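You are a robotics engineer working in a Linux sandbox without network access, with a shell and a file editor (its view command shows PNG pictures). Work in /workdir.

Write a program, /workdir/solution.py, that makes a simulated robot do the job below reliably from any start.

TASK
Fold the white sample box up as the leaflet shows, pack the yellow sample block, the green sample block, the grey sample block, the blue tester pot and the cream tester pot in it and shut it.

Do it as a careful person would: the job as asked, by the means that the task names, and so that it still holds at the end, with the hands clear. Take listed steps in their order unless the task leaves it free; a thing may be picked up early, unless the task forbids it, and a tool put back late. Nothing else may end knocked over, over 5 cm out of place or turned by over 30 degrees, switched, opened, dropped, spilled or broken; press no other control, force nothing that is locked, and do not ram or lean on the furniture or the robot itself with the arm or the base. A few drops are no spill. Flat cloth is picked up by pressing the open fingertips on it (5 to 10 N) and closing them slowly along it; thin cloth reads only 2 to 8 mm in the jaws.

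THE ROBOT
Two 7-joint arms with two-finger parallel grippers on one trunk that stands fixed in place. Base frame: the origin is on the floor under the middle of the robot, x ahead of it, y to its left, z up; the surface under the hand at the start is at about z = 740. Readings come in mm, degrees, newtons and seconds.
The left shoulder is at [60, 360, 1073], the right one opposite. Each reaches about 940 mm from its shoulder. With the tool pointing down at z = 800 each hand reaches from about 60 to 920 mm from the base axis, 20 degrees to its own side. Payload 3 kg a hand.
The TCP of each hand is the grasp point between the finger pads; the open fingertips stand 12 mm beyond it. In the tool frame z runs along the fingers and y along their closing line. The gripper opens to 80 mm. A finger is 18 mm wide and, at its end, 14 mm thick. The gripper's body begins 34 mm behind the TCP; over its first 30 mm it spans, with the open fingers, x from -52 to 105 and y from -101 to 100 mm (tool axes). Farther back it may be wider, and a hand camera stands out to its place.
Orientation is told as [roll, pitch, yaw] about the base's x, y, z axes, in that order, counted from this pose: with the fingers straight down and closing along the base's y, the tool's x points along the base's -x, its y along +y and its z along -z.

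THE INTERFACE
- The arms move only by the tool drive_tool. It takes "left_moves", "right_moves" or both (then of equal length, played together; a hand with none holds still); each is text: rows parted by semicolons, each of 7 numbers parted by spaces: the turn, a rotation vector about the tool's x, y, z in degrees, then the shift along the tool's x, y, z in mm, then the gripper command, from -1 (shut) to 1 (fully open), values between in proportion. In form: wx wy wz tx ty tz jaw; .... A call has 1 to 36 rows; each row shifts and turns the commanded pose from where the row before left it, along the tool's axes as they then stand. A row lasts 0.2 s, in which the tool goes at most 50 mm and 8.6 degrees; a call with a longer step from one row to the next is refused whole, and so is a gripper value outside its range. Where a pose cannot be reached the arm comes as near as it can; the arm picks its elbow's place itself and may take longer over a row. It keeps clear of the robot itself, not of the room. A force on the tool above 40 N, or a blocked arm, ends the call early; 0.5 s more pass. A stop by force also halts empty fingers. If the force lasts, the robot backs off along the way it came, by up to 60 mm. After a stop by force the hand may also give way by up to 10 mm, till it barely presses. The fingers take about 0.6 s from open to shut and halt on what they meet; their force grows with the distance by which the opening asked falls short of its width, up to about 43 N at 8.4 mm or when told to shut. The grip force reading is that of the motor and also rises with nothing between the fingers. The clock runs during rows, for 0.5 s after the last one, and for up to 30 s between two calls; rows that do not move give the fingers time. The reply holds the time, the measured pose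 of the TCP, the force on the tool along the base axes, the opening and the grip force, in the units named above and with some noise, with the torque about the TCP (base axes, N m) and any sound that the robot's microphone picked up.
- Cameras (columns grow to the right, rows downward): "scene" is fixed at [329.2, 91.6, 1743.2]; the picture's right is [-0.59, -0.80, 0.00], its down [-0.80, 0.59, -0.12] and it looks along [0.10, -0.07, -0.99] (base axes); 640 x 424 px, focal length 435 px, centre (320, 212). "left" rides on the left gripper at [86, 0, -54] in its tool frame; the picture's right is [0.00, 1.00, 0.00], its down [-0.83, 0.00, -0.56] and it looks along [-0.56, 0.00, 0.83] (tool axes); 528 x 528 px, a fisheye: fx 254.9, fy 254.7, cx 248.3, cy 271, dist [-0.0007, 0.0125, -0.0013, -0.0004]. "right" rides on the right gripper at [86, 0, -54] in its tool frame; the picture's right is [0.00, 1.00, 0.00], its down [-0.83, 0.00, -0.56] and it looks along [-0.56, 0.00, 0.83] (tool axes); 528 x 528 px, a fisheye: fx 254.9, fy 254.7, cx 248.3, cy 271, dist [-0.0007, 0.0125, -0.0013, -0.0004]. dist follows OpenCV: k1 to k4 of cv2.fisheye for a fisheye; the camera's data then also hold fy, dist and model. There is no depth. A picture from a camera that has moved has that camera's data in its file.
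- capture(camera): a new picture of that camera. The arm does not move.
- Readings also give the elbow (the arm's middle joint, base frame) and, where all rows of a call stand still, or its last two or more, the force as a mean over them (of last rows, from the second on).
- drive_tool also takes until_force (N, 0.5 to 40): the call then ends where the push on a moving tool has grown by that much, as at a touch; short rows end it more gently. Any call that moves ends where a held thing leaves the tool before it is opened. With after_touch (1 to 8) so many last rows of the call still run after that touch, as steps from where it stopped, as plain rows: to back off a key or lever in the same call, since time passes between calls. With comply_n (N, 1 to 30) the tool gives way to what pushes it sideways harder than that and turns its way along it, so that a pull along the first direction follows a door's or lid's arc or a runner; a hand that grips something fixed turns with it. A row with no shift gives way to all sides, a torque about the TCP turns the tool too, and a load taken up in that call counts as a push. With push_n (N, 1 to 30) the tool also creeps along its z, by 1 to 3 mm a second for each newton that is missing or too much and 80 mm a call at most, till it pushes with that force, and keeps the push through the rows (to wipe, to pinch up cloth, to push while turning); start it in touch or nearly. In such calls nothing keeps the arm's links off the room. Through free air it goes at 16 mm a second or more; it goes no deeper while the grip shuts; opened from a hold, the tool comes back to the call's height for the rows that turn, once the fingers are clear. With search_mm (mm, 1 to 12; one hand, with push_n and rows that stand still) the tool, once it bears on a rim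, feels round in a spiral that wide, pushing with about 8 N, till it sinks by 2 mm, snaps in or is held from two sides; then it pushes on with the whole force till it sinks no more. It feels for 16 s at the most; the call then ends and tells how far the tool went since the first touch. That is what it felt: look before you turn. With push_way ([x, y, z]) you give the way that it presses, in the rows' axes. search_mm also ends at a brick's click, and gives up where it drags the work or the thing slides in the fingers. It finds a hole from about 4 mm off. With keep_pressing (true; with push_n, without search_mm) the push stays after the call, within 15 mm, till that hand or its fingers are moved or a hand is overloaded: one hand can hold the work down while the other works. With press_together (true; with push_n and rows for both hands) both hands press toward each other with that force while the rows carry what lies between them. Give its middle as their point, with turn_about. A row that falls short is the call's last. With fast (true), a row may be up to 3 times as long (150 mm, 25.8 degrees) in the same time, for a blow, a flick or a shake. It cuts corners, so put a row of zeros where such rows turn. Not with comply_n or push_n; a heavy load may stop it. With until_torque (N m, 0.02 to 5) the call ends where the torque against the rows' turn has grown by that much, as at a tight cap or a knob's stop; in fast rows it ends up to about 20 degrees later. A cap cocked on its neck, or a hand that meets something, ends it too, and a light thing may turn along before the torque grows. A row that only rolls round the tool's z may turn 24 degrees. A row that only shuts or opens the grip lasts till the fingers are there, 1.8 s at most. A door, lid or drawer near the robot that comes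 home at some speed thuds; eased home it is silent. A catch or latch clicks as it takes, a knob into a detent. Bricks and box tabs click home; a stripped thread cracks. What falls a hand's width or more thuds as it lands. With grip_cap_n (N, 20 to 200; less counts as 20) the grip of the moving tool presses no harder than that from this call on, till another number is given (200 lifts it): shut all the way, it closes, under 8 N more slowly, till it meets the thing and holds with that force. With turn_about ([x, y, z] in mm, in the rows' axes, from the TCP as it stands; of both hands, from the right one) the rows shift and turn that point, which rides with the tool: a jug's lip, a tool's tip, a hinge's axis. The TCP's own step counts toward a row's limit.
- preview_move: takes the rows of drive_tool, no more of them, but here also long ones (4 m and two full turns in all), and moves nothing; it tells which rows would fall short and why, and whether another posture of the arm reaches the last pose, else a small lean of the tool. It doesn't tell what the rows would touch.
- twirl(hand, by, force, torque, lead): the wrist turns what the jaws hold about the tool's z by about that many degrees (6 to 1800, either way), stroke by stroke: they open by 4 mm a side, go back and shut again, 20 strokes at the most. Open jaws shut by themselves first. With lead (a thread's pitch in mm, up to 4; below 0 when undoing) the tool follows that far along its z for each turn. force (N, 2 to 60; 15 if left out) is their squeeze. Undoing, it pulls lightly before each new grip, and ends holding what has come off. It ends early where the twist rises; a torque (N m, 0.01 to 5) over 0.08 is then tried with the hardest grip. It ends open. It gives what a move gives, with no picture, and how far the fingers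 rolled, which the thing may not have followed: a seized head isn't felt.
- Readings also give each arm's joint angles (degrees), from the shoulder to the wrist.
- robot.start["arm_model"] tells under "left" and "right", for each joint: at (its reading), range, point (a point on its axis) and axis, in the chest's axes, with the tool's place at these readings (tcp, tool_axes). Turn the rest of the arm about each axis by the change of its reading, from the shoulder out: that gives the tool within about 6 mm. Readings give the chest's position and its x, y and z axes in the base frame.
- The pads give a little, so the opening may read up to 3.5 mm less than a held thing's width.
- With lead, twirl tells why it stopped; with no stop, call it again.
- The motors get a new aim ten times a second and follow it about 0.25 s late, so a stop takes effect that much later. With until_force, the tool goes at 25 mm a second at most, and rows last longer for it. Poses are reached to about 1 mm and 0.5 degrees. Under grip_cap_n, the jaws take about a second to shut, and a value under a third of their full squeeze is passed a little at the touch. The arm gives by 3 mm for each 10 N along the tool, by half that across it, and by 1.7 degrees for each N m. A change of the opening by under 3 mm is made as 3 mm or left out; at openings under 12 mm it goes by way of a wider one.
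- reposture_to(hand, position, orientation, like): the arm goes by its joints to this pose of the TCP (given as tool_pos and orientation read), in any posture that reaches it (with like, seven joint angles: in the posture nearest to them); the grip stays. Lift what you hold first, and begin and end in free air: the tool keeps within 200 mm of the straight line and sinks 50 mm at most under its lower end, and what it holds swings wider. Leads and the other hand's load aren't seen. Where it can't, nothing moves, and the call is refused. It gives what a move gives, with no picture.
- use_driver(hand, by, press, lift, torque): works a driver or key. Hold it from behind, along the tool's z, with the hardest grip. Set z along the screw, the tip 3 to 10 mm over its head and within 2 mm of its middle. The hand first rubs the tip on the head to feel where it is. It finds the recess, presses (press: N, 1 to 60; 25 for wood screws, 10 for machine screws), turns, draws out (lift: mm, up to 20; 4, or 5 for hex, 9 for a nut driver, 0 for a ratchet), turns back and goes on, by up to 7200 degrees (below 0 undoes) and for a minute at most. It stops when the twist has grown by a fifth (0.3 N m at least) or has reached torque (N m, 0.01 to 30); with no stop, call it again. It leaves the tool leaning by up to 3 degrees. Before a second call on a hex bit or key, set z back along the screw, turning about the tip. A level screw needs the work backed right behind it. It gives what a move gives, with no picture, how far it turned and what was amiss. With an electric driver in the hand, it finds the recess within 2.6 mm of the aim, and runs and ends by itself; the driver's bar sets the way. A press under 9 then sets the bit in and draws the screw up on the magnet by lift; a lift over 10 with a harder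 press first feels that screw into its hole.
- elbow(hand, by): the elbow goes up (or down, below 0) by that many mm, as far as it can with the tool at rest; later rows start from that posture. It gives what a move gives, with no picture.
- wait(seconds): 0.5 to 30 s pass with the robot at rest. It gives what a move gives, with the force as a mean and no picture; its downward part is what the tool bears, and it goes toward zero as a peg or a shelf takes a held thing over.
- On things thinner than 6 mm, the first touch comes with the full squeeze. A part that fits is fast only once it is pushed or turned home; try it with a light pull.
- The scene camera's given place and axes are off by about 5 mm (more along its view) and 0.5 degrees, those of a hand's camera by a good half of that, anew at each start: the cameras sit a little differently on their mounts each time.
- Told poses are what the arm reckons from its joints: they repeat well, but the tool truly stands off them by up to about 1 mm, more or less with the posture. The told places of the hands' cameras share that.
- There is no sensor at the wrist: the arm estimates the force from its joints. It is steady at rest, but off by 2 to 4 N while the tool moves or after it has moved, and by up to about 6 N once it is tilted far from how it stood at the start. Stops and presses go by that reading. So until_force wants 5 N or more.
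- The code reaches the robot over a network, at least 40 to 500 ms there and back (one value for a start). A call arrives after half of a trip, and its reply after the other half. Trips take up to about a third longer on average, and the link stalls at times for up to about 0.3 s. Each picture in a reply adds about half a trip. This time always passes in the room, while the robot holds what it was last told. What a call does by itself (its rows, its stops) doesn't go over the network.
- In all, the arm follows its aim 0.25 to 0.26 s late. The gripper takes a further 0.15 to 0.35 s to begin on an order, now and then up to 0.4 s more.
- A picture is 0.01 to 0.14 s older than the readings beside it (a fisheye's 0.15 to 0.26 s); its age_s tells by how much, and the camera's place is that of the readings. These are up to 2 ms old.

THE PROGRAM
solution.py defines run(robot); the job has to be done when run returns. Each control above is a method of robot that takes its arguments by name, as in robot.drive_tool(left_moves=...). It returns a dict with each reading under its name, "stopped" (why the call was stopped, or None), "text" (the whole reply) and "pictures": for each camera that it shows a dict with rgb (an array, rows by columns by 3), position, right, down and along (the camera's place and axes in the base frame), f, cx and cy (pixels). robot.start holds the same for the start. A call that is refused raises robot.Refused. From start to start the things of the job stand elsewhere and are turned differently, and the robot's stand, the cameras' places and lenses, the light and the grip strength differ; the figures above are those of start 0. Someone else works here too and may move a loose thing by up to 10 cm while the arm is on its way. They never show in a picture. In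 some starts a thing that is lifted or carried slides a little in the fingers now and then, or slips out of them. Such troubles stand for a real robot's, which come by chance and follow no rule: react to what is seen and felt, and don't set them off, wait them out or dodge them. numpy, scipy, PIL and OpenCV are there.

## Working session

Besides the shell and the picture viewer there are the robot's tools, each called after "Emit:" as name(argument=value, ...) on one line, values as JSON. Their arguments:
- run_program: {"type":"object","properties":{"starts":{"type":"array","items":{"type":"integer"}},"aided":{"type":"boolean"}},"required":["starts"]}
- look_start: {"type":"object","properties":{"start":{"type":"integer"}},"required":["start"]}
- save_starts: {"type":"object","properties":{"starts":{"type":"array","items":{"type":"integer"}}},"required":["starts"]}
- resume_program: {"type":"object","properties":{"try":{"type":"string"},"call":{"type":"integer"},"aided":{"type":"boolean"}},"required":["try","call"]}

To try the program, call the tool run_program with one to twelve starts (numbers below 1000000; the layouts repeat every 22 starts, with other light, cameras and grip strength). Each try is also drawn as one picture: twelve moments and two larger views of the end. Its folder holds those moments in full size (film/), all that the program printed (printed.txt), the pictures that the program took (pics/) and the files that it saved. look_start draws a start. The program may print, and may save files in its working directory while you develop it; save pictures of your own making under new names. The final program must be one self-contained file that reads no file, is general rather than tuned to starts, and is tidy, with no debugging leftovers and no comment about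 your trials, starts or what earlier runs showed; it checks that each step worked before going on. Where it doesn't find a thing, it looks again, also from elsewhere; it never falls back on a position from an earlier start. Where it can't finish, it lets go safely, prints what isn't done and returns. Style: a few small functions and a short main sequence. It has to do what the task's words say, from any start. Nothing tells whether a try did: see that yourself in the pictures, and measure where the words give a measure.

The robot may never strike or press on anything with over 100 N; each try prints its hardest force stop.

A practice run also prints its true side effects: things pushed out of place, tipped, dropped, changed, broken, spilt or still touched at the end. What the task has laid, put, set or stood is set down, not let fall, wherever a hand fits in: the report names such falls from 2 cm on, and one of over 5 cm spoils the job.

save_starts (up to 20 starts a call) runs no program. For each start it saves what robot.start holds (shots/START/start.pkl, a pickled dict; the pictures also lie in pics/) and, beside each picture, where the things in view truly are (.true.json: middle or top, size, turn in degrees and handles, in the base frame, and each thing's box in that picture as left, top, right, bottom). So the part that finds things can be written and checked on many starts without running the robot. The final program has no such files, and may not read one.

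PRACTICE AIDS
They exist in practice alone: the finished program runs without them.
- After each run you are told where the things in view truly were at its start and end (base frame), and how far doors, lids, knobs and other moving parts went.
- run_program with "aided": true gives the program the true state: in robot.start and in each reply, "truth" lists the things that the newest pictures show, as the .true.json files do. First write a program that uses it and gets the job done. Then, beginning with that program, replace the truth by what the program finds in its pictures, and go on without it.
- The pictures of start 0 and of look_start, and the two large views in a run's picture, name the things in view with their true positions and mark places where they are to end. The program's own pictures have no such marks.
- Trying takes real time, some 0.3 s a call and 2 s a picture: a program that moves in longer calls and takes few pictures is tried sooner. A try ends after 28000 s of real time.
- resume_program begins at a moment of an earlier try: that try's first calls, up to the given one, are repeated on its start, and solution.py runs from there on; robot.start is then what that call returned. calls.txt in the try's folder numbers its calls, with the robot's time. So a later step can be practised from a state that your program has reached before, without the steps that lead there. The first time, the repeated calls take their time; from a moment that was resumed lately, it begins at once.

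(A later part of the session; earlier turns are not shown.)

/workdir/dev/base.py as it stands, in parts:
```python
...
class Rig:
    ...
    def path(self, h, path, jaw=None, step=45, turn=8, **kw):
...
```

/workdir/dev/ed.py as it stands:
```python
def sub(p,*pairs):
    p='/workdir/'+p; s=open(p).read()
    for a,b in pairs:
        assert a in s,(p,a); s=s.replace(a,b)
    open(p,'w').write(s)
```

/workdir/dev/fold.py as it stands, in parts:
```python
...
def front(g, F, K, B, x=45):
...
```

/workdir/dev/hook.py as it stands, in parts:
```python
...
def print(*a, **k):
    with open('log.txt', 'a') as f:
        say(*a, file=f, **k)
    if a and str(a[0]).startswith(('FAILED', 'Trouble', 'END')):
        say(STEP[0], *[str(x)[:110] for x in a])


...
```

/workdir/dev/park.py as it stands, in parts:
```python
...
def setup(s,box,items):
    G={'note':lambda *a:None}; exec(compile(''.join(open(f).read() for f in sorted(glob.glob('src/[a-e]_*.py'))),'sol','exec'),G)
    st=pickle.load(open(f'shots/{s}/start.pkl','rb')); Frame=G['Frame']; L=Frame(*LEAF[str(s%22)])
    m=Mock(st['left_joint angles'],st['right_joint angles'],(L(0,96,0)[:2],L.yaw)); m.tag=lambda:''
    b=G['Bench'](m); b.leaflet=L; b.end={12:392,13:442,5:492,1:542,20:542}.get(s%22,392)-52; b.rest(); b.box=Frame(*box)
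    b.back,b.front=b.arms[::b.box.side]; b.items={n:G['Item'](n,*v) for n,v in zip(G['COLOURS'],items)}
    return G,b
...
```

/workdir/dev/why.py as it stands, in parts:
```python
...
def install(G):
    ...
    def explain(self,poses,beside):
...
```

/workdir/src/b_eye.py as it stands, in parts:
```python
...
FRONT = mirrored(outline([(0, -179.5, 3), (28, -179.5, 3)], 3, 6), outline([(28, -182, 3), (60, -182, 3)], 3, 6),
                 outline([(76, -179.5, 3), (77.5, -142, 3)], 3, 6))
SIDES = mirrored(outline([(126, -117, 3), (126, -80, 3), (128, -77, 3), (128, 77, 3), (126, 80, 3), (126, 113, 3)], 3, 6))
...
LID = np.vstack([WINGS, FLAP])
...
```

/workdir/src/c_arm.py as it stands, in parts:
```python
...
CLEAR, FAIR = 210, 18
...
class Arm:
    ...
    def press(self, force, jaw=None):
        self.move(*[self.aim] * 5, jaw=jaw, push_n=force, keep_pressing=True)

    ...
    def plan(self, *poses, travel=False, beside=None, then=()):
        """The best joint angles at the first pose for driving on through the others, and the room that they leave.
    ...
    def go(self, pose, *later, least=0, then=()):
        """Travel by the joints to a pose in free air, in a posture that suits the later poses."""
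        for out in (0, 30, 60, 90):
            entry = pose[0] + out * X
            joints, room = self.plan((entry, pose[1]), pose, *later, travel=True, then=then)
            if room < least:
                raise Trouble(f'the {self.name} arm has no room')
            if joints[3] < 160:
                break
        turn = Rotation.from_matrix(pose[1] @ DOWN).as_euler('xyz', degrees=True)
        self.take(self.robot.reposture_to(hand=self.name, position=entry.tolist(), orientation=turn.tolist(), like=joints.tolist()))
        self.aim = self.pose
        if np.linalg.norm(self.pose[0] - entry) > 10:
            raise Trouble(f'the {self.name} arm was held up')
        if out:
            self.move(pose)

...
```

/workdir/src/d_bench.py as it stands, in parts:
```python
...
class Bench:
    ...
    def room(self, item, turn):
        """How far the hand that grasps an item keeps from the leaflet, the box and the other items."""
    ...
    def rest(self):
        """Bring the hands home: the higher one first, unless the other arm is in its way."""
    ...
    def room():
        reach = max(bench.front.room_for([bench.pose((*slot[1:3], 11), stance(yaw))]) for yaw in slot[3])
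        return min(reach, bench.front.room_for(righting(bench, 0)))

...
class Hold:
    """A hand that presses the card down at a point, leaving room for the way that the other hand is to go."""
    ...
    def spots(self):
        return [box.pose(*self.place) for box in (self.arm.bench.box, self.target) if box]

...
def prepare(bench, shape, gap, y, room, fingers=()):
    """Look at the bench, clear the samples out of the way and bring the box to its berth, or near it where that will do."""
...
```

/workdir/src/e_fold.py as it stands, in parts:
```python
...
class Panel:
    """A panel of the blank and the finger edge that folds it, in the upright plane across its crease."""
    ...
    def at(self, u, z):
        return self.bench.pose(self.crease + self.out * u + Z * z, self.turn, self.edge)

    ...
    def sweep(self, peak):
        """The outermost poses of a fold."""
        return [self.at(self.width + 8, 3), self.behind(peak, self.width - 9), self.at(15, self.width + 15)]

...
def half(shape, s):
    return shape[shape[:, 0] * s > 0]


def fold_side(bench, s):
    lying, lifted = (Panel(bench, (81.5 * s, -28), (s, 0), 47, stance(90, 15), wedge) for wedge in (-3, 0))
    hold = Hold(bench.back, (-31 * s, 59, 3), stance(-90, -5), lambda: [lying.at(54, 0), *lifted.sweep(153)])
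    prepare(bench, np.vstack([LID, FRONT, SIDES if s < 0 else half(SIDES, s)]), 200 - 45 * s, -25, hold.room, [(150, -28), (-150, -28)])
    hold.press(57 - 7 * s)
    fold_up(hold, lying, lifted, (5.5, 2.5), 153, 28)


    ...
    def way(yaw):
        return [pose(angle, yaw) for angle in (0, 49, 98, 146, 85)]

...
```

```bash
cd /workdir; cat src/a_base.py src/b_eye.py; cat dev/park.py; cat dev/why.py
```

```text
"""Fold the sample box, pack the five samples in it and shut it.

The box frame has its origin under the middle of the base and y toward the lid. The hand on
the side of the front wall is called front, the hand on the side of the lid is called back.
"""
import re
from contextlib import suppress
from itertools import product

import cv2
import numpy as np
from scipy.ndimage import map_coordinates
from scipy.optimize import minimize
from scipy.spatial.distance import cdist
from scipy.spatial.transform import Rotation

X, Y, Z = np.eye(3)
DOWN = np.diag([-1.0, 1.0, -1.0])
TABLE = 740.0
TIP = 12.0


class Trouble(Exception):
    """A step did not come out as it should."""


# ---------------------------------------------------------------- geometry

def rot(axis, degrees):
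    return Rotation.from_rotvec(np.multiply.outer(np.radians(degrees), axis)).as_matrix()


def cs(degrees):
    return np.cos(np.radians(degrees)), np.sin(np.radians(degrees))


def wrap(degrees, period=360):
    return (degrees + period / 2) % period - period / 2


def grid(*ranges):
    axes = [np.arange(low, high + step / 2, step) for low, high, step in ranges]
    return np.stack(np.meshgrid(*axes), -1).reshape(-1, len(axes))


def stance(yaw, lean=0, tilt=0):
    """A turn of the hand from straight down: about z, then x (lean), then y (tilt)."""
    return rot(Y, tilt) @ rot(X, lean) @ rot(Z, yaw)


def above(pose, by):
    return pose[0] + by * Z, pose[1]


def backed(pose, by):
    """A pose drawn back along the fingers till it is higher by so much."""
    return pose[0] + by * pose[1][:, 2] / pose[1][2, 2], pose[1]


def subdivided(poses, step, turn_step):
    """The poses after the first, with more put in between so that no step is longer than these."""
    fine = []
    for (p0, R0), (p, R) in zip(poses, poses[1:]):
        turn = Rotation.from_matrix(R0.T @ R).as_rotvec(degrees=True)
        n = int(np.ceil(max(1, np.linalg.norm(p - p0) / step, np.linalg.norm(turn) / turn_step)))
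        fine += [(p0 + (p - p0) * k / n, R0 @ rot(turn, k / n)) for k in range(1, n + 1)]
    return fine


class Frame:
    """A frame on the table top; side = -1 mirrors its y, so that one recipe serves both hands."""

    def __init__(self, x, y, yaw, side=1):
        self.x, self.y, self.yaw, self.side = x, y, yaw, side
        self.flip = np.diag([1.0, side, 1.0])
        self.axes = rot(Z, yaw) @ self.flip
        self.origin, self.numbers = np.array([x, y, TABLE]), np.array([x, y, yaw + 90 - 90 * side])

    def __call__(self, *point):
        return self.origin + self.axes @ np.array(point, float)

    def local(self, points):
        return (points - self.origin) @ self.axes

    def pose(self, point, turn, tool=(0, 0, TIP)):
        """The pose of the TCP that brings a point of the tool to a point of this frame."""
        R = self.axes @ turn @ DOWN @ self.flip
        return self(*point) - R @ self.flip @ np.array(tool, float), R

    def toward(self, other, share):
        return Frame(*(self.origin + share * (other.origin - self.origin))[:2], self.yaw + share * (other.yaw - self.yaw), self.side)


# ---------------------------------------------------------------- seeing

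def outline(corners, drop=0, spacing=12):
    """Rows of (x, y, z, normal x, normal y, height of the side face) along anticlockwise corners."""
    rows = []
    for a, b in zip(np.array(corners, float), np.array(corners[1:], float)):
        count = max(1, round(np.linalg.norm(b - a) / spacing))
        normal = np.cross(b - a, Z)[:2] / np.linalg.norm((b - a)[:2])
        rows += [(*(a + (b - a) * (k + .5) / count), *normal, drop) for k in range(count)]
    return np.array(rows)


def mirrored(*parts):
    half = np.vstack(parts)
    return np.vstack([half, half * [-1, 1, 1, -1, 1, 1]])


WINGS = mirrored(outline([(90, 142, 2), (101, 153, 2), (115.5, 177, 2), (115.5, 261, 2), (88, 270.5, 2)], 2, 6))
FLAP = mirrored(outline([(69.5, 290, 2), (61.5, 320, 2), (0, 320, 2)], 2, 6))
BENT_FLAP = mirrored(outline([(69.5, 287, 8), (61.5, 307, 30), (0, 307, 30)], 0, 4))
FRONT = mirrored(outline([(0, -179.5, 3), (28, -179.5, 3)], 3, 6), outline([(28, -182, 3), (60, -182, 3)], 3, 6),
                 outline([(76, -179.5, 3), (77.5, -142, 3)], 3, 6))
SIDES = mirrored(outline([(126, -117, 3), (126, -80, 3), (128, -77, 3), (128, 77, 3), (126, 80, 3), (126, 113, 3)], 3, 6))
TRAY = mirrored(outline([(0, -83, 50), (83, -83, 50), (83, 70, 48.5)], 48, 6))
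LID = np.vstack([WINGS, FLAP])
BLANK = np.vstack([LID, FRONT, SIDES])
LEAFLET = outline([(-210, 0, 0), (210, 0, 0)], 0, 6)
LABEL = mirrored(outline([(0, -22.5, 18), (15, -22.5, 18), (15, -9.5, 18), (0, -9.5, 18)], 0, 5))
BLOCK = np.vstack([mirrored(outline([(0, -27.5, 18), (20, -27.5, 18), (20, 27.5, 18), (0, 27.5, 18)], 18, 5)), LABEL * [1, 1, 1, -1, -1, 1]])
POT = mirrored(outline([(21 * cs(a)[1], -21 * cs(a)[0], 19) for a in range(0, 181, 18)], 8))
COLOURS = {'yellow sample block': [(.33, -.66, -.4)], 'green sample block': [(-.29, -.39, -.8), (-.15, -.17, -.2)],
           'grey sample block': [], 'blue tester pot': [(-.52, .38, -.8)], 'cream tester pot': [(.16, -.31, .05)]}


class View:
    """A picture as log brightness and hue, with the table as its neutral grey."""

    def __init__(self, picture, mount=np.zeros(6)):
        self.lens = picture
        self.remount(mount)
        rgb = cv2.GaussianBlur(picture['rgb'].astype(np.float32), (0, 0), .7) + 3
        if picture.get('model') == 'fisheye':
            rows, columns = np.indices(rgb.shape[:2])
            rgb[(rows > 330) | (np.hypot(columns - picture['cx'], rows - picture['cy']) > 285)] = np.nan
        table = grid((350, 800, 15), (-320, 320, 15), (TABLE, TABLE, 1))
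        rgb /= [np.nanmedian(self.sample(rgb[..., k] / rgb.mean(2), table)) for k in range(3)]
        chroma = (rgb[..., ::2] - rgb[..., 1:2]) / (rgb.mean(2, keepdims=True) + 10)
        self.bright = np.log(rgb.mean(2) / np.nanmedian(self.sample(rgb.mean(2), table)))
        self.hue = chroma / (np.linalg.norm(chroma, axis=2, keepdims=True) + .3)

    def remount(self, mount):
        """Correct the camera's told place by a shift (mm) and a turn (fifths of a degree)."""
        axes = np.array([self.lens[key] for key in ('right', 'down', 'along')]).T
        self.place, self.axes = self.lens['position'] + axes @ mount[:3], axes @ rot(mount[3:], .2)

    def sample(self, image, points):
        lens = self.lens
        x, y, z = np.moveaxis((points - self.place) @ self.axes, -1, 0)
        r = np.hypot(x, y) + 1e-9
        t = np.minimum(np.arctan2(r, z), 1.5)
        t = t * np.polyval([*lens['dist'][::-1], 1], t * t) if lens.get('model') == 'fisheye' else np.tan(t)
        pixels = [lens['cy'] + lens.get('fy', lens['f']) * t * y / r, lens['cx'] + lens['f'] * t * x / r]
        return map_coordinates(image, pixels, order=1, cval=np.nan)

    def white(self):
        return self.bright / .35

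    def card(self):
        """High on the card's white faces and on its brown cut edges."""
        return self.white() + self.hue @ [5, -5]

    def pale(self):
        """The brightness of whatever is grey, in warm light or in cold."""
        tint = cv2.GaussianBlur(self.hue, (3, 3), 1) @ [[4.8, .5], [1.4, -1.7]]
        return np.where(np.linalg.norm(tint, axis=2) < 1, self.bright / .7, np.nan)

    def like(self, colours):
        """High where the picture has one of the colours' hues and at least its brightness."""
        return 2 * np.exp(np.max([3 * np.minimum(0, self.bright - dimmest) - 2.5 * ((self.hue - hue) ** 2).sum(2) / np.dot(hue, hue)
                                  for *hue, dimmest in colours], axis=0))

    def steps(self, image, shape, poses, reach):
        """For each pose (x, y, yaw) and outline point, how much the image falls from inside to outside."""
        c, s = cs(poses[:, 2:])
        edge, normal = (np.stack([c * x - s * y, s * x + c * y, 0 * c * x], -1) for x, y in (shape.T[:2], shape.T[3:5]))
        edge += (poses * [1, 1, 0])[:, None] + np.outer(TABLE + shape[:, 2], Z)
        seen_face = (((self.place - edge) * normal).sum(2) > 0) * shape[:, 5]
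        outside = edge + reach * normal - seen_face[..., None] * Z
        return np.tanh(self.sample(image, edge - reach * normal) - self.sample(image, outside))


def fit(views, paint, shape, poses, step, finest=3.5, sense=np.array):
    """Beam search for the pose at which the outline parts the painted pictures best, and its score."""
    images = [paint(view) for view in views]
    around = grid(*[(-1, 1, 1)] * 3) * [1, 1, 114 / np.ptp(shape[:, :2], axis=0).max()]
    while True:
        points = shape[::1 + len(poses) * len(shape) // 2000000]
        steps = sense([view.steps(image, points, poses, max(step, finest)) for view, image in zip(views, images)])
        steps = np.nansum(steps, 0) / np.maximum(np.isfinite(steps).sum(0), 1)
        scores = steps.mean(1) - steps.std(1) / 3
        if step < .2:
            return poses[scores.argmax()], scores.max()
        step /= 2
        best = poses[np.argsort(-scores)[:int(10 + 10 * step)]]
        poses = np.unique((best[:, None] + around * step).reshape(-1, 3).round(3), axis=0)


def calibrate(views, pose):
    """The error of a camera's mount that makes its views of the flat blank agree."""
    images = [view.white() for view in views]

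    def misfit(guess, reach):
        for view in views:
            view.remount(guess[3:])
        at = (pose + guess[:3] * [1, 1, .2])[None]
        return .002 * guess[3:] @ guess[3:] - sum(np.nansum(view.steps(image, BLANK, at, reach)) for view, image in zip(views, images))

    guess = np.zeros(9)
    for reach in (6, 3, 2):
        guess = minimize(misfit, guess, (reach,), options={'eps': .02, 'maxiter': 60}).x
    return guess[3:]


import sys,pickle,glob,json; sys.path[:0]=['.','dev']
import numpy as np
from mock import Mock
LEAF=json.load(open('dev/leaf.json'))
def setup(s,box,items):
    G={'note':lambda *a:None}; exec(compile(''.join(open(f).read() for f in sorted(glob.glob('src/[a-e]_*.py'))),'sol','exec'),G)
    st=pickle.load(open(f'shots/{s}/start.pkl','rb')); Frame=G['Frame']; L=Frame(*LEAF[str(s%22)])
    m=Mock(st['left_joint angles'],st['right_joint angles'],(L(0,96,0)[:2],L.yaw)); m.tag=lambda:''
    b=G['Bench'](m); b.leaflet=L; b.end={12:392,13:442,5:492,1:542,20:542}.get(s%22,392)-52; b.rest(); b.box=Frame(*box)
    b.back,b.front=b.arms[::b.box.side]; b.items={n:G['Item'](n,*v) for n,v in zip(G['COLOURS'],items)}
    return G,b
if __name__=='__main__':
  for s,box,items,k in ((13,(634,-66,2,1),[(417,-244,-78),(510,-391,2),(511,269,2),(503,3,130),(728,241,182)],3),(5,(770,26,8,1),[(607,-343,98),(735,-398,278),(569,22,0),(639,-399,278),(552,304,188)],2)):
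    G,b=setup(s,box,items); it=list(b.items.values())[k]
    for sc,arm,t in G['grasps'](b,it,[t for t in range(0,360,15) if abs(G['wrap'](t,90))<20])[:10]:
        print(s,round(sc),arm.name,t,round(b.room(it,t)),round(arm.plan(it.grasp(t))[1]),round(arm.room_for([it.grasp(t)])))
    for arm in b.arms:
        print(arm.name,'reach map (rows x, cols y=-480..360 step 40)')
        for x in range(480,860,40):
            print(x,''.join('%3d'%max(-9,min(99,max(arm.plan(G['Item']('pot',x,y,b.leaflet.yaw+a).grasp(0))[1] for a in (0,90,180,270)))) for y in range(-480,361,40)))
import numpy as np
from scipy.spatial.distance import cdist
def install(G):
    A=G['Arm']; go=A.go
    def explain(self,poses,beside):
        opts=[G['postures'](self.mirror@p,self.mirror@R@self.mirror) for p,R in poses]
        print('  ',self.name,np.round(poses[0][0]),[len(o) for o in opts],'hand',[round(self.bench.off_fixtures(p+G['HAND']@R.T).min()) for p,R in poses])
        if not all(map(len,opts)): return
        q=st=opts[0]; parts=[]; r=G['RADII']; L=G['LIMITS']; gaps=G['gaps']
        def comp(q):
            c,h=(p@self.mirror for p in G['balls'](q)); o,oh=(p@self.other.mirror for p in G['balls'](beside[None]))
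            return np.array([(self.bench.off_fixtures(c)-r).min(1),((gaps(c,o)-r).min(2)-5-r).min(1),3*np.minimum((gaps(h,o)-r).min((1,2)),(gaps(c,oh).min(2)-r).min(1)),3*np.minimum(q-L[0],L[1]-q).min(1),3*(q[:,3]-30),8+abs(q[:,5])])
        for l in opts: q=l[cdist(q,l).argmin(1)]; parts.append(comp(q))
        P=np.min(parts,0); W=np.argmin(parts,0); T=np.min([comp(st+s*(self.joints-st)) for s in (.2,.4,.6,.8)],0)+10; N='fix arm hand lim q4 q6'.split()
        for i in [np.argmax(np.minimum(P,T+5).min(0)-999*(f*st[:,1]<0)) for f in (1,-1)]: print('     q',st[i].round().astype(int),'el',(G['balls'](st[i:i+1])[0][0,2]@self.mirror).round().astype(int),*['%s@%d=%d'%(n,w,v) for n,v,w in zip(N,P[:,i],W[:,i]) if v<25],*['T%s=%d'%(n,v) for n,v in zip(N,T[:,i]) if v<20])
    def go2(self,pose,*later,**k):
        try: go(self,pose,*later,**k)
        except G['Trouble']:
            explain(self,(pose,*later),self.other.joints)
            if k.get('then'):
                q=self.plan(pose,*later,travel=True,then=k['then'])[0]
                p,R=later[-1]; l=G['postures'](self.mirror@p,self.mirror@R@self.mirror)
                if q is not None: q=l[cdist(q[None],l).argmin()]; print('     now',self.other.joints.round()); print('     holder',q.round().astype(int)); explain(self.other,G['from_above'](k['then']),q)
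            raise
    A.go=go2
```

```bash
cd /workdir; ./pq 075 5 0 3 | cut -c1-220 | head -50; cat dev/hook.py | head -70; cat mk
```

```text
# ================================================================ DEV HOOK
import json, time, traceback
TRUTH, CALLS, CLOCK, SHOWN = {}, [0], [0], {}


say = print


def print(*a, **k):
    with open('log.txt', 'a') as f:
        say(*a, file=f, **k)
    if a and str(a[0]).startswith(('FAILED', 'Trouble', 'END')):
        say(STEP[0], *[str(x)[:110] for x in a])


STEP, BENCH = [0], []


def peek(tag, arm):
    if PEEK:
        r = arm.bench.robot.wait(seconds=.5)
        for a in arm.bench.arms:
            arm.bench.robot.capture(camera=a.name)
        print('     ', tag, 'tip', np.round(arm.bench.box.local(arm.pose[0] + arm.pose[1][:, 2] * TIP), 1), 'w', arm.width, 'F', np.round(r[arm.name + '_wrist_force']), end='')
        hinges()


def note(tag, *v):
    print('   ', tag, *[np.round(x, 1) if not isinstance(x, str) else x for x in v])


class Spy:
    def __init__(self, robot):
        self.r, self.start, self.Refused = robot, robot.start, robot.Refused

    def __getattr__(self, name):
        def call(**k):
            r = getattr(self.r, name)(**k)
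            CALLS[0] += 1
            CLOCK[0] = r.get('time_s', CLOCK[0])
            if name != 'capture' and BENCH and BENCH[0].box:
                b, f = BENCH[0], [f for f in traceback.extract_stack() if f.name not in ('call', 'move', 'grip', 'touch', 'press', 'g')][-1]
                line = '%d %s:%d ' % (CALLS[0], f.name, f.lineno)
                for tag, a in (('F', b.front), ('B', b.back)) if hasattr(b, 'front') else ():
                    p, o = np.array(r[a.name + '_tool_pos']), r[a.name + '_orientation']
                    p = b.box.local(p + (Rotation.from_euler('xyz', o, degrees=True).as_matrix() @ DOWN)[:, 2] * TIP)
                    if p[2] < 300:
                        line += '%s(%.1f %.1f %.1f) w%.1f f[%d %d %d] ' % (tag, *p, r[a.name + '_gripper_width'], *np.round(np.array(r[a.name + '_wrist_force']) @ b.box.axes))
                say(line + str(r['stopped'] or '')[:260], file=open('replies.txt', 'a'))
            if name == 'capture':
                TRUTH.update({t['name']: dict(t, at=CALLS[0]) for t in r.get('truth', [])})
            if (r.get('stopped') and ('until_force' not in k or 'its limit' in r['text'])) or 'out of reach' in r['text']:
                print('    !! call', CALLS[0], ['%s:%d' % (f.name, f.lineno) for f in traceback.extract_stack()[-4:-2]], str(r['stopped'])[:70], [l[:150] for l in r['text'].split('\n') if 'out of reach' in l], *[np.round(r[n + '_joint angles']).astype(int).tolist() for n in ('left', 'right')])
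            if 'heard' in r['text']:
                print('    >> call', CALLS[0], [l for l in r['text'].split('\n') if 'heard' in l])
            return r
        return call


def hinges():
    b = TRUTH.get('white sample box')
    if b:
        now = {''.join(w[0] for w in n[17:].split()): round(t.get('now', 0)) for n, t in sorted(TRUTH.items()) if n.startswith('white sample box ')}
        now['tilt'] = round(b['tilt'])
        print('', *['%s=%d' % (k, v) for k, v in now.items() if abs(v - SHOWN.get(k, 0)) > 1], end='')
        SHOWN.update({k: v for k, v in now.items() if abs(v - SHOWN.get(k, 0)) > 1})
    print()

#!/usr/bin/env python3
"""./mk [last] | ./mk RUN FIRST [LAST] | ./mk final"""
import os, sys, glob, json
a=sys.argv[1:]; src=''.join(open(f).read() for f in sorted(glob.glob('/workdir/src/[a-e]_*.py')))
if a==['final']: open('/workdir/solution.py','w').write(src); sys.exit()
state,first,last=None,0,99
if len(a)==1: last=int(a[0])
if len(a)>1:
    d=glob.glob('/workdir/runs/%03d_start%s'%(int(a[0].split(':')[0]),(a[0]+':*').split(':')[1]))[0]; first=int(a[1]); last=int(a[2]) if len(a)>2 else 99
    state=[json.loads(l.split(' ',2)[2]) for l in open(d+'/states.txt') if l.startswith('STATE %d '%first)][-1]
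    print('resume',d.split('/')[-1],'call',state['call'])
open('/workdir/solution.py','w').write(src+open('/workdir/dev/hook.py').read()+'\nSTATE, FIRST, LAST, PEEK = %r, %d, %d, %r\n'%(state,first,last,bool(os.environ.get('PEEK'))))grep: /workdir/runs/061_start5/printed.txt: No such file or directory
```

```bash
cd /workdir; ls runs | tail -8; cat pq pr; sed -n 70,140p dev/hook.py
```

```text
073_start13
073_start20
073_start5
074_start5
075_start1
075_start12
075_start13
075_start5
#!/bin/bash
# pq RUN START FROM TO : compact log of steps FROM..TO
./pr $1 $2 | awk -v a=$3 -v b=$4 '/^==/{p=($2>=a&&$2<=b)} p' | sed -E 's/  +/ /g; s/ (4|104):[-0-9.]+//g; s/ 8:[-0-9.]+//g; s/ call / /; s/ sample block| tester pot//; s/\[ /[/' | cut -c1-${W:-170}
#!/bin/bash
# pr RUN [START]
for d in /workdir/runs/$(printf %03d $1)_start${2:-*}; do echo "# $(basename $d)"; cat $d/log.txt 2>/dev/null || grep -v ^STATE $d/printed.txt; done


def err(name, x, y, yaw, period=360):
    t = TRUTH.get(name)
    return '%s(%.1f %.1f %.1f)' % (name.split()[0], x - t['centre'][0], y - t['centre'][1], wrap(yaw - t['yaw'], period)) if t else ''


def spy(owner, name, after):
    f = owner[name] if isinstance(owner, dict) else getattr(owner, name)

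    def g(*a, **k):
        r = f(*a, **k)
        after(r, *a)
        return r
    g.__name__ = name
    owner.__setitem__(name, g) if isinstance(owner, dict) else setattr(owner, name, g)


SCORE, SCORES = [0], []
spy(globals(), 'fit', lambda r, *a: SCORE.__setitem__(0, r[1]))
spy(Bench, 'find_box', lambda r, b, *a: (print('    call', CALLS[0], 'box', np.round([r.x, r.y, r.yaw], 1), *SCORES, err('white sample box', r.x, r.y, r.yaw, 180)[5:], end=''), hinges(), SCORES.clear()))
def items_seen(r, b, *a):
    bad = [err(n, i.frame.x, i.frame.y, i.frame.yaw * i.block, 180 if i.block else 1e-3) for n, i in b.items.items() if n in TRUTH and np.hypot(*(i.frame.origin[:2] - TRUTH[n]['centre'][:2])) > 5.5]
    if bad or len(b.items) + len(b.packed) < 5:
        print('    items', len(b.items), *bad)


spy(Bench, 'find_items', items_seen)
spy(Bench, 'fit_box', lambda r, b, v, shape, far, step: SCORES.append('%d:%.2f' % (far, r[1])))
spy(Bench, 'find_leaflet', lambda r, b, f: note('leaflet', [b.leaflet.x, b.leaflet.y, b.leaflet.yaw], SCORE[0] * 10))
spy(Bench, 'tour', lambda r, b, a: note('tour', a.name))
spy(Bench, 'find_end', lambda r, b: note('end', b.end))
spy(globals(), 'calibrate', lambda r, *a: note('mount', r))
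spy(globals(), 'take', lambda r, b, arm, item, *a: note('took', item.name, arm.name, arm.width, err(item.name, b.items[item.name].frame.x, b.items[item.name].frame.y, b.items[item.name].frame.yaw, 180)))


def save(*a):
    say(*a, file=open('states.txt', 'a'), flush=True)


def dump(b):
    F = lambda f: f and [round(float(v), 2) for v in (f.x, f.y, f.yaw)] + [f.side]
    return json.dumps(dict(call=CALLS[0], leaflet=F(b.leaflet), end=float(b.end), box=F(b.box), upright=b.upright, packed=b.packed, clicks=b.clicks,
                           items={n: F(i.frame)[:3] for n, i in b.items.items()}, mounts=[np.round(a.mount, 2).tolist() for a in b.arms]))


def run(robot):
    b = Bench(Spy(robot))
    BENCH.append(b)
    if STATE:
        CALLS[0] = STATE['call']
        b.leaflet, b.box, b.upright, b.packed = Frame(*STATE['leaflet']), Frame(*STATE['box']), STATE['upright'], STATE['packed']
        b.end, b.clicks, b.tipped = STATE['end'], STATE['clicks'], FIRST > 8
        b.items = {n: Item(n, *v) for n, v in STATE['items'].items()}
        b.back, b.front = b.arms[::b.box.side]
        for a, m in zip(b.arms, STATE['mounts']):
            a.mount = np.array(m)
    if 'test' in globals():
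        return test(b)
    for i, (name, step, *arguments) in list(enumerate(steps()))[FIRST:LAST + 1]:
        save('STATE', i, dump(b))
        STEP[0] = i
        print('==', i, name, 't=%d' % CLOCK[0], 'cpu=%d' % time.process_time())
        try:
            assert insist(b, step, *arguments)
        except Exception as e:
            print('FAILED', repr(e), [(f.name, f.lineno) for f in traceback.extract_tb(e.__traceback__)][1:])
            break
    else:
        b.rest()
        save('STATE', i + 1, dump(b))
```

```bash
cd /workdir; ./pq 75 5 0 3 | head -40; grep "STATE 2" runs/075_start5/states.txt
```

```text
== 0 find the blank t=0 cpu=0
 leaflet [503.6 37.4 98.5] 8.1
 end 440
 tour left
 mount [1.6 0. 9.8 -0.9 -1. 0.8]
 tour right
 mount [3.7 -2. -6.7 0.2 -0.7 -1.9]
 leaflet [502.8 44.5 98.5] 9.7
== 1 fold a side up t=68 cpu=14
 44 box [7.328e+02 2.580e+01 1.000e-01] 120:0.51 (-1.2 -1.2 0.1)
 took yellow right 39.5 yellow(0.7 -2.5 1.0)
 66 box [7.331e+02 2.540e+01 3.000e-01] 120:0.58 (-0.9 -1.6 0.3)
 took blue left 40.3 blue(0.4 -0.0 43.4)
 88 box [7.33e+02 2.55e+01 3.00e-01] 120:0.57 (-1.0 -1.5 0.3)
 took cream left 40.6 cream(0.4 0.7 14.2)
 110 box [7.329e+02 2.580e+01 3.000e-01] 120:0.63 (-1.1 -1.2 0.3)
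 129 box [756.7 23.4 4.3] 120:0.62 (-1.3 -0.6 0.3)
 148 box [765.9 23.9 6.5] 120:0.62 (-1.1 -1.1 -0.5)
Trouble: the right arm has no room
 167 box [767.8 23.3 6.4] 120:0.62 (-1.2 -0.7 -0.6)
 scoop -0.3 -6.4 5.7 -3.2
== 2 fold a side up t=434 cpu=113
 220 box [773.5 23.1 7.7] 120:0.60 (-0.5 -0.9 -0.3) lbe=-9
 took grey left 54.6 grey(3.9 1.5 0.5)
 242 box [773.8 23. 7.6] 120:0.59 (-0.2 -1.0 -0.4) lfe=-9 ls=86
 took blue right 40.6 blue(1.2 -2.4 31.5)
 264 box [773.8 22.9 7.7] 120:0.59 (-0.2 -1.1 -0.3)
 took cream left 40.3 cream(-0.5 0.6 -10.6)
 286 box [773.7 23. 7.6] 120:0.60 (-0.3 -1.0 -0.4)
 took green right 54.3 green(-0.5 -3.1 0.4)
 308 box [773.8 23.1 7.7] 120:0.59 (-0.2 -0.9 -0.3)
 327 box [674.1 -57.5 10.5] 120:0.60 (0.1 -1.5 -0.5)
 346 box [661.4 -58.8 9.5] 120:0.61 (0.4 -0.8 0.5)
 365 box [657.7 -59.5 8.9] 120:0.61 (-0.3 -0.5 -0.1)
Trouble: the left arm has no room
 369 box [657.4 -59.5 8.9] 120:0.60 (-0.6 -0.5 -0.1)
Trouble: the left arm has no room
 373 box [657.6 -59.4 8.9] 120:0.60 (-0.4 -0.4 -0.1)
Trouble: the left arm has no room
 377 box [657.6 -59.8 8.9] 120:0.62 (-0.4 -0.8 -0.1)
STATE 2 {"call": 206, "leaflet": [502.81, 44.5, 98.49, 1], "end": 440.0, "box": [774.79, 24.63, 6.43, 1], "upright": false, "packed": [], "clicks": 0, "items": {"yellow sample block": [610.4, -350.79, 98.06], "green sample block": [709.34, -229.11, 280.39], "grey sample block": [569.64, 19.12, 360.52], "blue tester pot": [613.38, -133.72, -7.83], "cream tester pot": [586.98, 226.12, -9.91]}, "mounts": [[1.61, 0.01, 9.8, -0.92, -1.02, 0.76], [3.71, -1.99, -6.71, 0.18, -0.71, -1.9]]}
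```

```bash
cd /workdir; cat > dev/room5.py <<'E'
import sys,time; sys.path[:0]=['.','dev']
from park import *
import why
s=5
G,b=setup(s,(657.6,-59.5,8.9,1),[])
b.leaflet=G['Frame'](502.8,44.5,98.5); b.end=440; b.rest()
stance=G['stance']; Panel=G['Panel']; Hold=G['Hold']
S=int(sys.argv[1])
lying, lifted = (Panel(b, (81.5 * S, -28), (S, 0), 47, stance(90, 15), wedge) for wedge in (-3, 0))
hold = Hold(b.back, (-31 * S, 59, 3), stance(-90, -5), lambda: [lying.at(54, 0), *lifted.sweep(153)])
print('back',b.back.name,b.back.joints,b.front.joints)
F=G['Frame']
for y in range(-180,140,40):
    foot=b.leaflet.x-np.tan(np.radians(8.5))*(y-b.leaflet.y)
    row=[]
    for gap in range(115,260,20):
        b.box=F(foot+gap,y,8.5,1)
        sp=hold.spots(); w=hold.way()
        a=b.back.plan(*G['from_above'](sp),travel=True)[1]; c=b.front.plan(*G['from_above'](w),travel=True)[1]
        row.append('%3d/%3d/%3d'%tuple(max(-99,v) for v in (a,c,hold.room())))
    print(y,' '.join(row),flush=True)
E
time python3 dev/room5.py 1
```

```text
back left [ 0.98633348 14.8510614  10.43521643 90.52612265 -2.75637552 74.87456253
 11.8       ] [-58.47415726  32.97294609  76.05100443  91.56668044 -32.31526226
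  81.13646059  20.6       ]
-180   3/ 31/ -7  21/ 36/ -6  30/-99/-99  31/-99/-99   5/-99/-99 -99/-99/-99 -99/-99/-99 -99/-99/-99
-140   3/ 31/  2  21/ 32/ -2  35/-99/-99  34/-99/-99  29/-99/-99  32/-99/-99 -14/-99/-99 -99/-99/-99
-100   3/ 30/  3  21/ 30/  5  39/-99/-99  52/-99/-99  41/-99/-99  40/-99/-99  33/-99/-99  17/-99/-99
-60   3/ 30/  3  21/ 14/  6  39/-99/-99  46/-99/-99  50/-99/-99  54/-99/-99  47/-99/-99  35/-99/-99
-20   3/ 24/  3  21/-99/-99  39/-99/-99  42/-99/-99  45/-99/-99  48/-99/-99  51/-99/-99  54/-99/-99
20   3/  0/  0  21/-99/-99  36/-99/-99  39/-99/-99  41/-99/-99  43/-99/-99  47/-99/-99  49/-99/-99
60   3/-99/-99  21/-99/-99  33/-99/-99  35/-99/-99  38/-99/-99  40/-99/-99  43/-99/-99  45/-99/-99
100   3/-99/-99  21/-99/-99  30/-99/-99  33/-99/-99  35/-99/-99  38/-99/-99  40/-99/-99  42/-99/-99
real	0m11.104s
user	0m11.034s
sys	0m0.084s
```

```bash
cd /workdir; cat >> dev/why.py <<'E'
    A.explain=explain
E
cat > dev/room5b.py <<'E'
import sys,time; sys.path[:0]=['.','dev']
from park import *
import why
s=5
G,b=setup(s,(657.6,-59.5,8.9,1),[]); why.install(G)
b.leaflet=G['Frame'](502.8,44.5,98.5); b.end=440; b.rest()
stance=G['stance']; Panel=G['Panel']; Hold=G['Hold']
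S=1
lying, lifted = (Panel(b, (81.5 * S, -28), (S, 0), 47, stance(90, 15), wedge) for wedge in (-3, 0))
hold = Hold(b.back, (-31 * S, 59, 3), stance(-90, -5), lambda: [lying.at(54, 0), *lifted.sweep(153)])
F=G['Frame']
for gap,y in ((135,-60),(140,-120),(145,-160)):
    foot=b.leaflet.x-np.tan(np.radians(8.5))*(y-b.leaflet.y)
    b.box=F(foot+gap,y,8.5,1)
    sp=G['from_above'](hold.spots()); w=G['from_above'](hold.way())
    print('---',gap,y,hold.room())
    b.back.explain(sp,b.front.joints)
    q,r=b.back.plan(*sp,travel=True,then=hold.way())
    p,R=sp[1]; l=G['postures'](b.back.mirror@p,b.back.mirror@R@b.back.mirror); q=l[G['cdist'](q[None],l).argmin()]
    print('holder',q.round(),r)
    b.front.explain(w,q)
E
python3 dev/room5b.py
```

```text
--- 135 -60 6.499394712128833
   left [613.   3. 950.] [196, 196, 196] hand [107, 21, 107]
     q [ 51  26 -21 103  17  50 -60] el [ 214  216 1322]
     q [-114  -30  142  103   28   53  -67] el [ 195  185 1313]
holder [ 15.  49.  20.  99. -21.  32. -37.] 6.499394712128833
   right [ 801. -114.  950.] [180, 170, 158, 190, 180, 180] hand [254, 177, 183, 111, 173, 232]
     q [-17  65  61  63 -42  69 -67] el [ 372 -382 1168] fix@3=6 arm@1=3 q4@2=19
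     q [158 -85 -88  61 -75  84 -60] el [ 383 -401 1103] fix@3=-17 arm@1=8 lim@2=-41 q4@2=12
--- 140 -120 2.2547268853509905
   left [627. -57. 950.] [192, 192, 192] hand [111, 26, 111]
     q [ -9  51  60  89 -45  63 -22] el [ 339  333 1240]
     q [-119  -37  149   91   26   56  -61] el [ 216  167 1285] fix@1=22 lim@1=20
holder [ 10.  61.  34.  84. -38.  43. -26.] 2.2547268853509905
   right [ 815. -174.  950.] [180, 172, 166, 190, 176, 182] hand [201, 182, 188, 116, 178, 214]
     q [-22  66  62  63 -42  71 -71] el [ 369 -408 1166] fix@4=5 arm@1=0
     q [ 155  -73 -106   62  -55   76  -68] el [ 374 -419 1142] fix@3=-17 arm@1=1 lim@2=-24
--- 145 -160 -5.391714165330072
   left [638. -97. 950.] [184, 184, 184] hand [116, 30, 116]
     q [  7  47  44  80 -31  62 -28] el [ 325  272 1243]
     q [-119  -43  148   80   28   61  -58] el [ 228  148 1256] fix@1=16
holder [ 12.  68.  38.  72. -42.  50. -25.] -5.391714165330072
   right [ 826. -214.  950.] [176, 174, 160, 190, 180, 184] hand [161, 186, 192, 120, 182, 174]
     q [-25  69  66  60 -46  74 -74] el [ 370 -422 1154] fix@4=-2 arm@1=-3 q4@2=24
     q [ 155  -69 -114   60  -46   74  -74] el [ 370 -422 1154] fix@4=-2 arm@1=-3 lim@2=-22 q4@2=24
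```

```bash
cd /workdir; cat > dev/room5c.py <<'E'
import sys,time; sys.path[:0]=['.','dev']
from park import *
for s in map(int,sys.argv[1:]):
  G,b=setup(s,(657.6,-59.5,8.9,1 if s in (5,12,13,20) else -1),[])
  if s==5: b.leaflet=G['Frame'](502.8,44.5,98.5); b.end=440; b.rest()
  stance=G['stance']; Panel=G['Panel']; Hold=G['Hold']; F=G['Frame']; side=b.box.side
  print('layout',s,b.leaflet.numbers,b.end)
  for S in (1,):
   for k in (1,-1):
    lying, lifted = (Panel(b, (81.5 * S, -28*k), (S, 0), 47, stance(90*k, 15*k), wedge) for wedge in (-3, 0))
    hold = Hold(b.back if k>0 else b.front, (-31 * S, 59*k, 3), stance(-90*k, -5*k), lambda: [lying.at(54, 0), *lifted.sweep(153)])
    yaw=b.leaflet.yaw-90
    print(' S',S,'k',k,'holder',hold.arm.name)
    for y in range(-160,161,40):
        foot=b.leaflet.x-np.tan(np.radians(yaw))*(y-b.leaflet.y)
        row=[]
        for gap in range(125,230,15):
            b.box=F(foot+gap,y,yaw,side)
            row.append('%3d'%max(-9,hold.room()))
        print('%5d'%y,' '.join(row),flush=True)
E
(python3 dev/room5c.py 5 12 13 > /tmp/r1.txt &  python3 dev/room5c.py 1 20 > /tmp/r2.txt; wait); cat /tmp/r1.txt /tmp/r2.txt | awk '/^layout|^ S/{printf "\n%s\n",$0;next}{printf "%s |",$0; if(++n%3==0)printf "\n"}'
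```

```text
layout 5 [502.8  44.5  98.5] 440

 S 1 k 1 holder left
 -160  -1  -6  -9  -9  -9  -9  -9 | -120   0   2  -9  -9  -9  -9  -9 |  -80  10   2  -9  -9  -9  -9  -9 |
  -40  10  -9  -9  -9  -9  -9  -9 |    0  -9  -9  -9  -9  -9  -9  -9 |   40  -9  -9  -9  -9  -9  -9  -9 |
   80  -9  -9  -9  -9  -9  -9  -9 |  120  -9  -9  -9  -9  -9  -9  -9 |  160  -9  -9  -9  -9  -9  -9  -9 |

 S 1 k -1 holder right
 -160  -9  -9  -9  -9  -9  -9  -9 | -120  -9  -9  -9  -9  -9  -9  -9 |  -80  -9  -9  -9  -9  -9  -9  -9 |
  -40  12  -9  -9  -9  -9  -9  -9 |    0  12  18   2  -9  -9  -9  -9 |   40  12  17  17  10  -9  -9  -9 |
   80   2   5   7   8   9  -9  -9 |  120  -4  -9  -8  -2   0   0  -9 |  160  -9  -9  -9  -9  -9  -9  -9 |

layout 12 [447.  -2.  98.] 340

 S 1 k 1 holder left
 -160  12  16  12  11  11   6  -4 | -120  12  21  21  18  11   9  -9 |  -80  12  26  24  21  16  11  -9 |
  -40  12  26  26  23  18  -9  -9 |    0  12  26  29  13  -9  -9  -9 |   40  12  17   5  -2  -9  -9  -9 |
   80   2  -1  -5  -9  -9  -9  -9 |  120  -9  -9  -9  -9  -9  -9  -9 |  160  -9  -9  -9  -9  -9  -9  -9 |

 S 1 k -1 holder right
 -160  -9  -9  -9  -9  -9  -9  -9 | -120  12  21  -9  -9  -9  -9  -9 |  -80  12  14  17  16  -9  -9  -9 |
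  -40   1   1   1   7   7  12  -9 |    0  -9  -9  -9  -9  -4  -1   4 |   40  -9  -9  -9  -9  -9  -9  -9 |
   80  -9  -9  -9  -9  -9  -9  -9 |  120  -9  -9  -9   0  -9  -9  -9 |  160  -9  -9  -9  -9  -9  -9  -9 |

layout 13 [445.  39.  92.] 390

 S 1 k 1 holder left
 -160  13  15  13  15  13  11  11 | -120  13  22  25  17  18  13  13 |  -80  13  27  31  27  25  19  18 |
  -40  13  27  31  31  30  25  -1 |    0  13  27  30  32  28   6  -9 |   40  13  26  28  30  -8  -9  -9 |
   80  13  25  15  -9  -9  -9  -9 |  120  13  -9  -9  -9  -9  -9  -9 |  160  -9  -9  -9  -9  -9  -9  -9 |

 S 1 k -1 holder right
 -160  -9  -9  -9  -9  -9  -9  -9 | -120  15   4  -9  -9  -9  -9  -9 |  -80  13  27  23  -3  -9  -9  -9 |
  -40  13  23  20  24  17  -9  -9 |    0   5   5  13  13  13  11  -9 |   40  -4  -2  -1   1   5   3   5 |
   80  -9  -9  -9  -9  -9  -3  -1 |  120  -9  -9  -9  -9  -9  -9  -9 |  160  -9  -9  -9  -9  -9  -9  -8 |

layout 1 [452. 125.  85.] 490

 S 1 k 1 holder right
 -160  -9  -9  -9  -9  -9  -9  -9 | -120  11  -3  -9  -9  -9  -9  -9 |  -80  17  12   2  -9  -9  -9  -9 |
  -40  15  19  12   4  -9  -9  -9 |    0  13  21  14  10   2  -9  -9 |   40  13  23  12  10   6  -1  -9 |
   80  13  15  13   8   5   0  -8 |  120   1   1   7  10   5   0  -7 |  160  -9  -4  -4  -3   1   2  -3 |

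 S 1 k -1 holder left
 -160  13  26  36  29  29  23  17 | -120  13  26  39  28  27  19  17 |  -80  13  26  37  30  29  21  11 |
  -40  13  26  31  32  25  20  17 |    0  13  26  30  29  29  29  24 |   40  13  26  30  32  32  23  -9 |
   80  13  26  29  30  -9  -9  -9 |  120  13  26  12  -9  -9  -9  -9 |  160  13  -9  -9  -9  -9  -9  -9 |

layout 20 [447. 149.  93.] 490

 S 1 k 1 holder left
 -160  18  13  10   5   0  -7  -9 | -120  13  18  10   6   2  -1  -2 |  -80  13  18  11   4   1   7  -4 |
  -40  13  21  14  13  13  10  -9 |    0  13  25  24  17  16  -9  -9 |   40  13  27  27  23  -9  -9  -9 |
   80  13  27  20  -9  -9  -9  -9 |  120  13  -9  -9  -9  -9  -9  -9 |  160  -9  -9  -9  -9  -9  -9  -9 |

 S 1 k -1 holder right
 -160  -9  -9  -9  -9  -9  -9  -9 | -120  14  -9  -9  -9  -9  -9  -9 |  -80  34  27  10  -9  -9  -9  -9 |
  -40  17  28  31  25  -2  -9  -9 |    0  15  27  31  29  26  12  -9 |   40  13  27  29  30  30  24  13 |
   80  13  22  22  24  28  26  21 |  120   6  10  11   9  15  18  21 |  160  -2  -4  -1  -2   3   2   8 |
```

```bash
cd /workdir; cat > /tmp/e.py <<'E'
import sys; sys.path.insert(0,'dev')
from ed import sub
sub('src/e_fold.py',
('''    lying, lifted = (Panel(bench, (81.5 * s, -28), (s, 0), 47, stance(90, 15), wedge) for wedge in (-3, 0))
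    hold = Hold(bench.back, (-31 * s, 59, 3), stance(-90, -5), lambda: [lying.at(54, 0), *lifted.sweep(153)])
    prepare(bench, np.vstack([LID, FRONT, SIDES if s < 0 else half(SIDES, s)]), 200 - 45 * s, -25, hold.room, [(150, -28), (-150, -28)])
    hold.press(57 - 7 * s)
''','''    """Either hand may hold while the other folds, whichever leaves room."""
    def recipe(holder, k):
        lying, lifted = (Panel(bench, (81.5 * s, -28 * k), (s, 0), 47, stance(90 * k, 15 * k), wedge) for wedge in (-3, 0))
        hold = Hold(holder, (-31 * s, 59 * k, 3), stance(-90 * k, -5 * k), lambda: [lying.at(54, 0), *lifted.sweep(153)])
        return min(hold.room(), FAIR + 1), hold, lying, lifted

    def best():
        return max(recipe(bench.back, 1), recipe(bench.front, -1), key=lambda found: found[0])

    shape = np.vstack([LID, FRONT, SIDES if s < 0 else half(SIDES, s)])
    prepare(bench, shape, 200 - 45 * s, -25, lambda: best()[0], [(150 * s, -28), (150 * s, 28)])
    _, hold, lying, lifted = best()
    hold.press(57 - 7 * s)
'''))
sub('src/c_arm.py',("if room < least:","if room < least - 2 * self.bench.attempt:"))
E
python3 /tmp/e.py; cat dev/ov.py | head -60; ./pq 75 12 0 3 | head -30; cat pv
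```

```text
"""helpers: G=build(); views(run, nos); draw(view, shape, pose)"""
import sys,json,glob; sys.path[:0]=['.','dev']
import numpy as np,cv2
from cam import loadpic
def build():
    G={'note':lambda *a:None}; exec(compile(''.join(open(f).read() for f in sorted(glob.glob('src/[a-e]_*.py'))),'sol','exec'),G); return G
G=build(); globals().update({k:v for k,v in G.items() if not k.startswith('__')})
def rundir(run,start='*'): return glob.glob('runs/%03d_start%s'%(run,start))[0]
def views(run,nos,start='*'):
    d=rundir(run,start); st=json.loads(open(d+'/states.txt').read().split('\n')[-2].split(' ',2)[2]); out=[]
    for n in nos:
        f=glob.glob(d+'/pics/%03d_*.png'%n)[0]; pic=loadpic(f); out.append(View(pic,np.array(st['mounts']['right' in f])))
    return out
def pix(v,P):
    r,c=np.indices(v.bright.shape).astype(float); return np.c_[v.sample(c,P),v.sample(r,P)]
def draw(v,shapes,k=3,pad=40):
    Ps=[pix(v,P) for P in shapes]; c=np.nanmean(np.vstack(Ps),0); h=int(np.nanmax(np.abs(np.vstack(Ps)-c))+pad); k=500/(2*h)
    im=cv2.warpAffine(np.ascontiguousarray(v.lens['rgb'][...,::-1]),np.array([[k,0,250-k*c[0]],[0,k,250-k*c[1]]]),(500,500),flags=cv2.INTER_CUBIC)
    for P,col in zip(Ps,((0,0,255),(0,200,0),(255,0,0),(0,255,255))):
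        for p in P[np.isfinite(P).all(1)]: cv2.circle(im,tuple(((p-c)*k+250).round().astype(int).tolist()),1,col,-1)
    return im
def at(shape,x,y,yaw,side=1): 
    F=Frame(x,y,yaw,side); return shape[:,:3]@F.axes.T+F.origin
import re
def pairs(run,start='*'):
    """rest-view pairs with the step and true pose printed for them"""
    d=rundir(run,start); fs=sorted(glob.glob(d+'/pics/*.png'),key=lambda f:int(f.split('/')[-1].split('_')[0])); out=[]; st=None; log=[]
    rest=lambda f:np.abs(np.abs(json.load(open(f[:-4]+'.json'))['position'])-[514,300,1184]).max()<12
    for l in open((glob.glob(d+'/log.txt')+[d+'/printed.txt'])[0]):
        if l.startswith('=='): st=int(l.split()[1])
        m=re.search(r'box \[(.*?)\].*\((.*?)\)',l)
        if m: log.append((st,np.array(m[1].split(),float)-np.array(m[2].split(),float)))
    P=[(a,b) for a,b in zip(fs,fs[1:]) if 'left' in a and 'right' in b and rest(a) and rest(b)]
    if st is not None and '== 0 ' in open((glob.glob(d+'/log.txt')+[d+'/printed.txt'])[0]).read(): P=P[1:]
    return [(s,t,[int(f.split('/')[-1].split('_')[0]) for f in p]) for (s,t),p in zip(log,P)]
== 0 find the blank t=0 cpu=0
 leaflet [449. -2.6 98.1] 9.0
 end 340
 tour left
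 mount [-0.2 -0.6 -7.5 1. 1. -0.8]
 tour right
 mount [0.5 -0.4 5.1 -1. 0.6 -1.1]
 leaflet [446.4 -1.1 98.2] 9.6
== 1 fold a side up t=70 cpu=14
 44 box [729.5 24.9 -1.6] 120:0.60 (-2.5 -1.1 0.4)
 took green right 39.3 green(2.6 -0.7 1.0)
 66 box [729.5 25.2 -1.7] 120:0.60 (-2.5 -0.8 0.3)
 took grey left 39.3 grey(-1.0 1.4 0.2)
 88 box [729.8 24.9 -1.7] 120:0.60 (-2.2 -1.1 0.3)
 107 box [732.5 -72.3 7.8] 120:0.71 (-1.5 -1.3 -0.2)
 scoop 0.7 -3.1 5.4 -2.4
== 2 fold a side up t=299 cpu=66
 152 box [736.5 -73.9 8.2] 120:0.72 (-1.5 -0.9 0.2) lbe=-10
 took yellow right 39.3 yellow(3.2 -0.4 0.5)
 174 box [736.5 -73.9 8.2] 120:0.71 (-1.5 -0.9 0.2) lfe=-10 ls=86
 took cream left 40.6 cream(1.1 0.4 -88.0)
 196 box [736.3 -73.7 8.2] 120:0.71 (-1.7 -0.7 0.2)
 took grey right 39.3 grey(-2.2 1.2 0.4)
 218 box [736.2 -73.7 8.2] 120:0.70 (-1.8 -0.7 0.2)
 237 box [634.3 -114.3 9.8] 120:0.76 (-0.7 -0.3 -0.2)
 scoop 0.7 -4.1 4.6 0.8
== 3 fold an ear in t=592 cpu=130
 283 box [635.6 -119.7 8.8] 120:0.75 (-0.4 -0.7 -0.2) rbe=-7
#!/usr/bin/env python3
"""pv RUN START call1 call2 .. -> /tmp/a.png (top 380 rows of the picture captured at or just before each call)"""
import sys,glob
from PIL import Image
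d=glob.glob('/workdir/runs/%03d_start%s'%(int(sys.argv[1]),sys.argv[2]))[0]
caps=[int(l.split()[0]) for l in open(d+'/calls.txt') if 'capture' in l]
pics=[f for f in sorted(glob.glob(d+'/pics/*.png'),key=lambda f:int(f.split('/')[-1].split('_')[0]))][::-1][:len(caps)][::-1]
caps=caps[-len(pics):]
fs=[[f for c,f in zip(caps,pics) if c<=int(n)][-1] for n in sys.argv[3:]]; print(*[f.split('/')[-1] for f in fs])
W=Image.new('RGB',(528*len(fs),380))
for i,f in enumerate(fs): W.paste(Image.open(f).convert('RGB'),(528*i,0))
W.save('/tmp/a.png')
```

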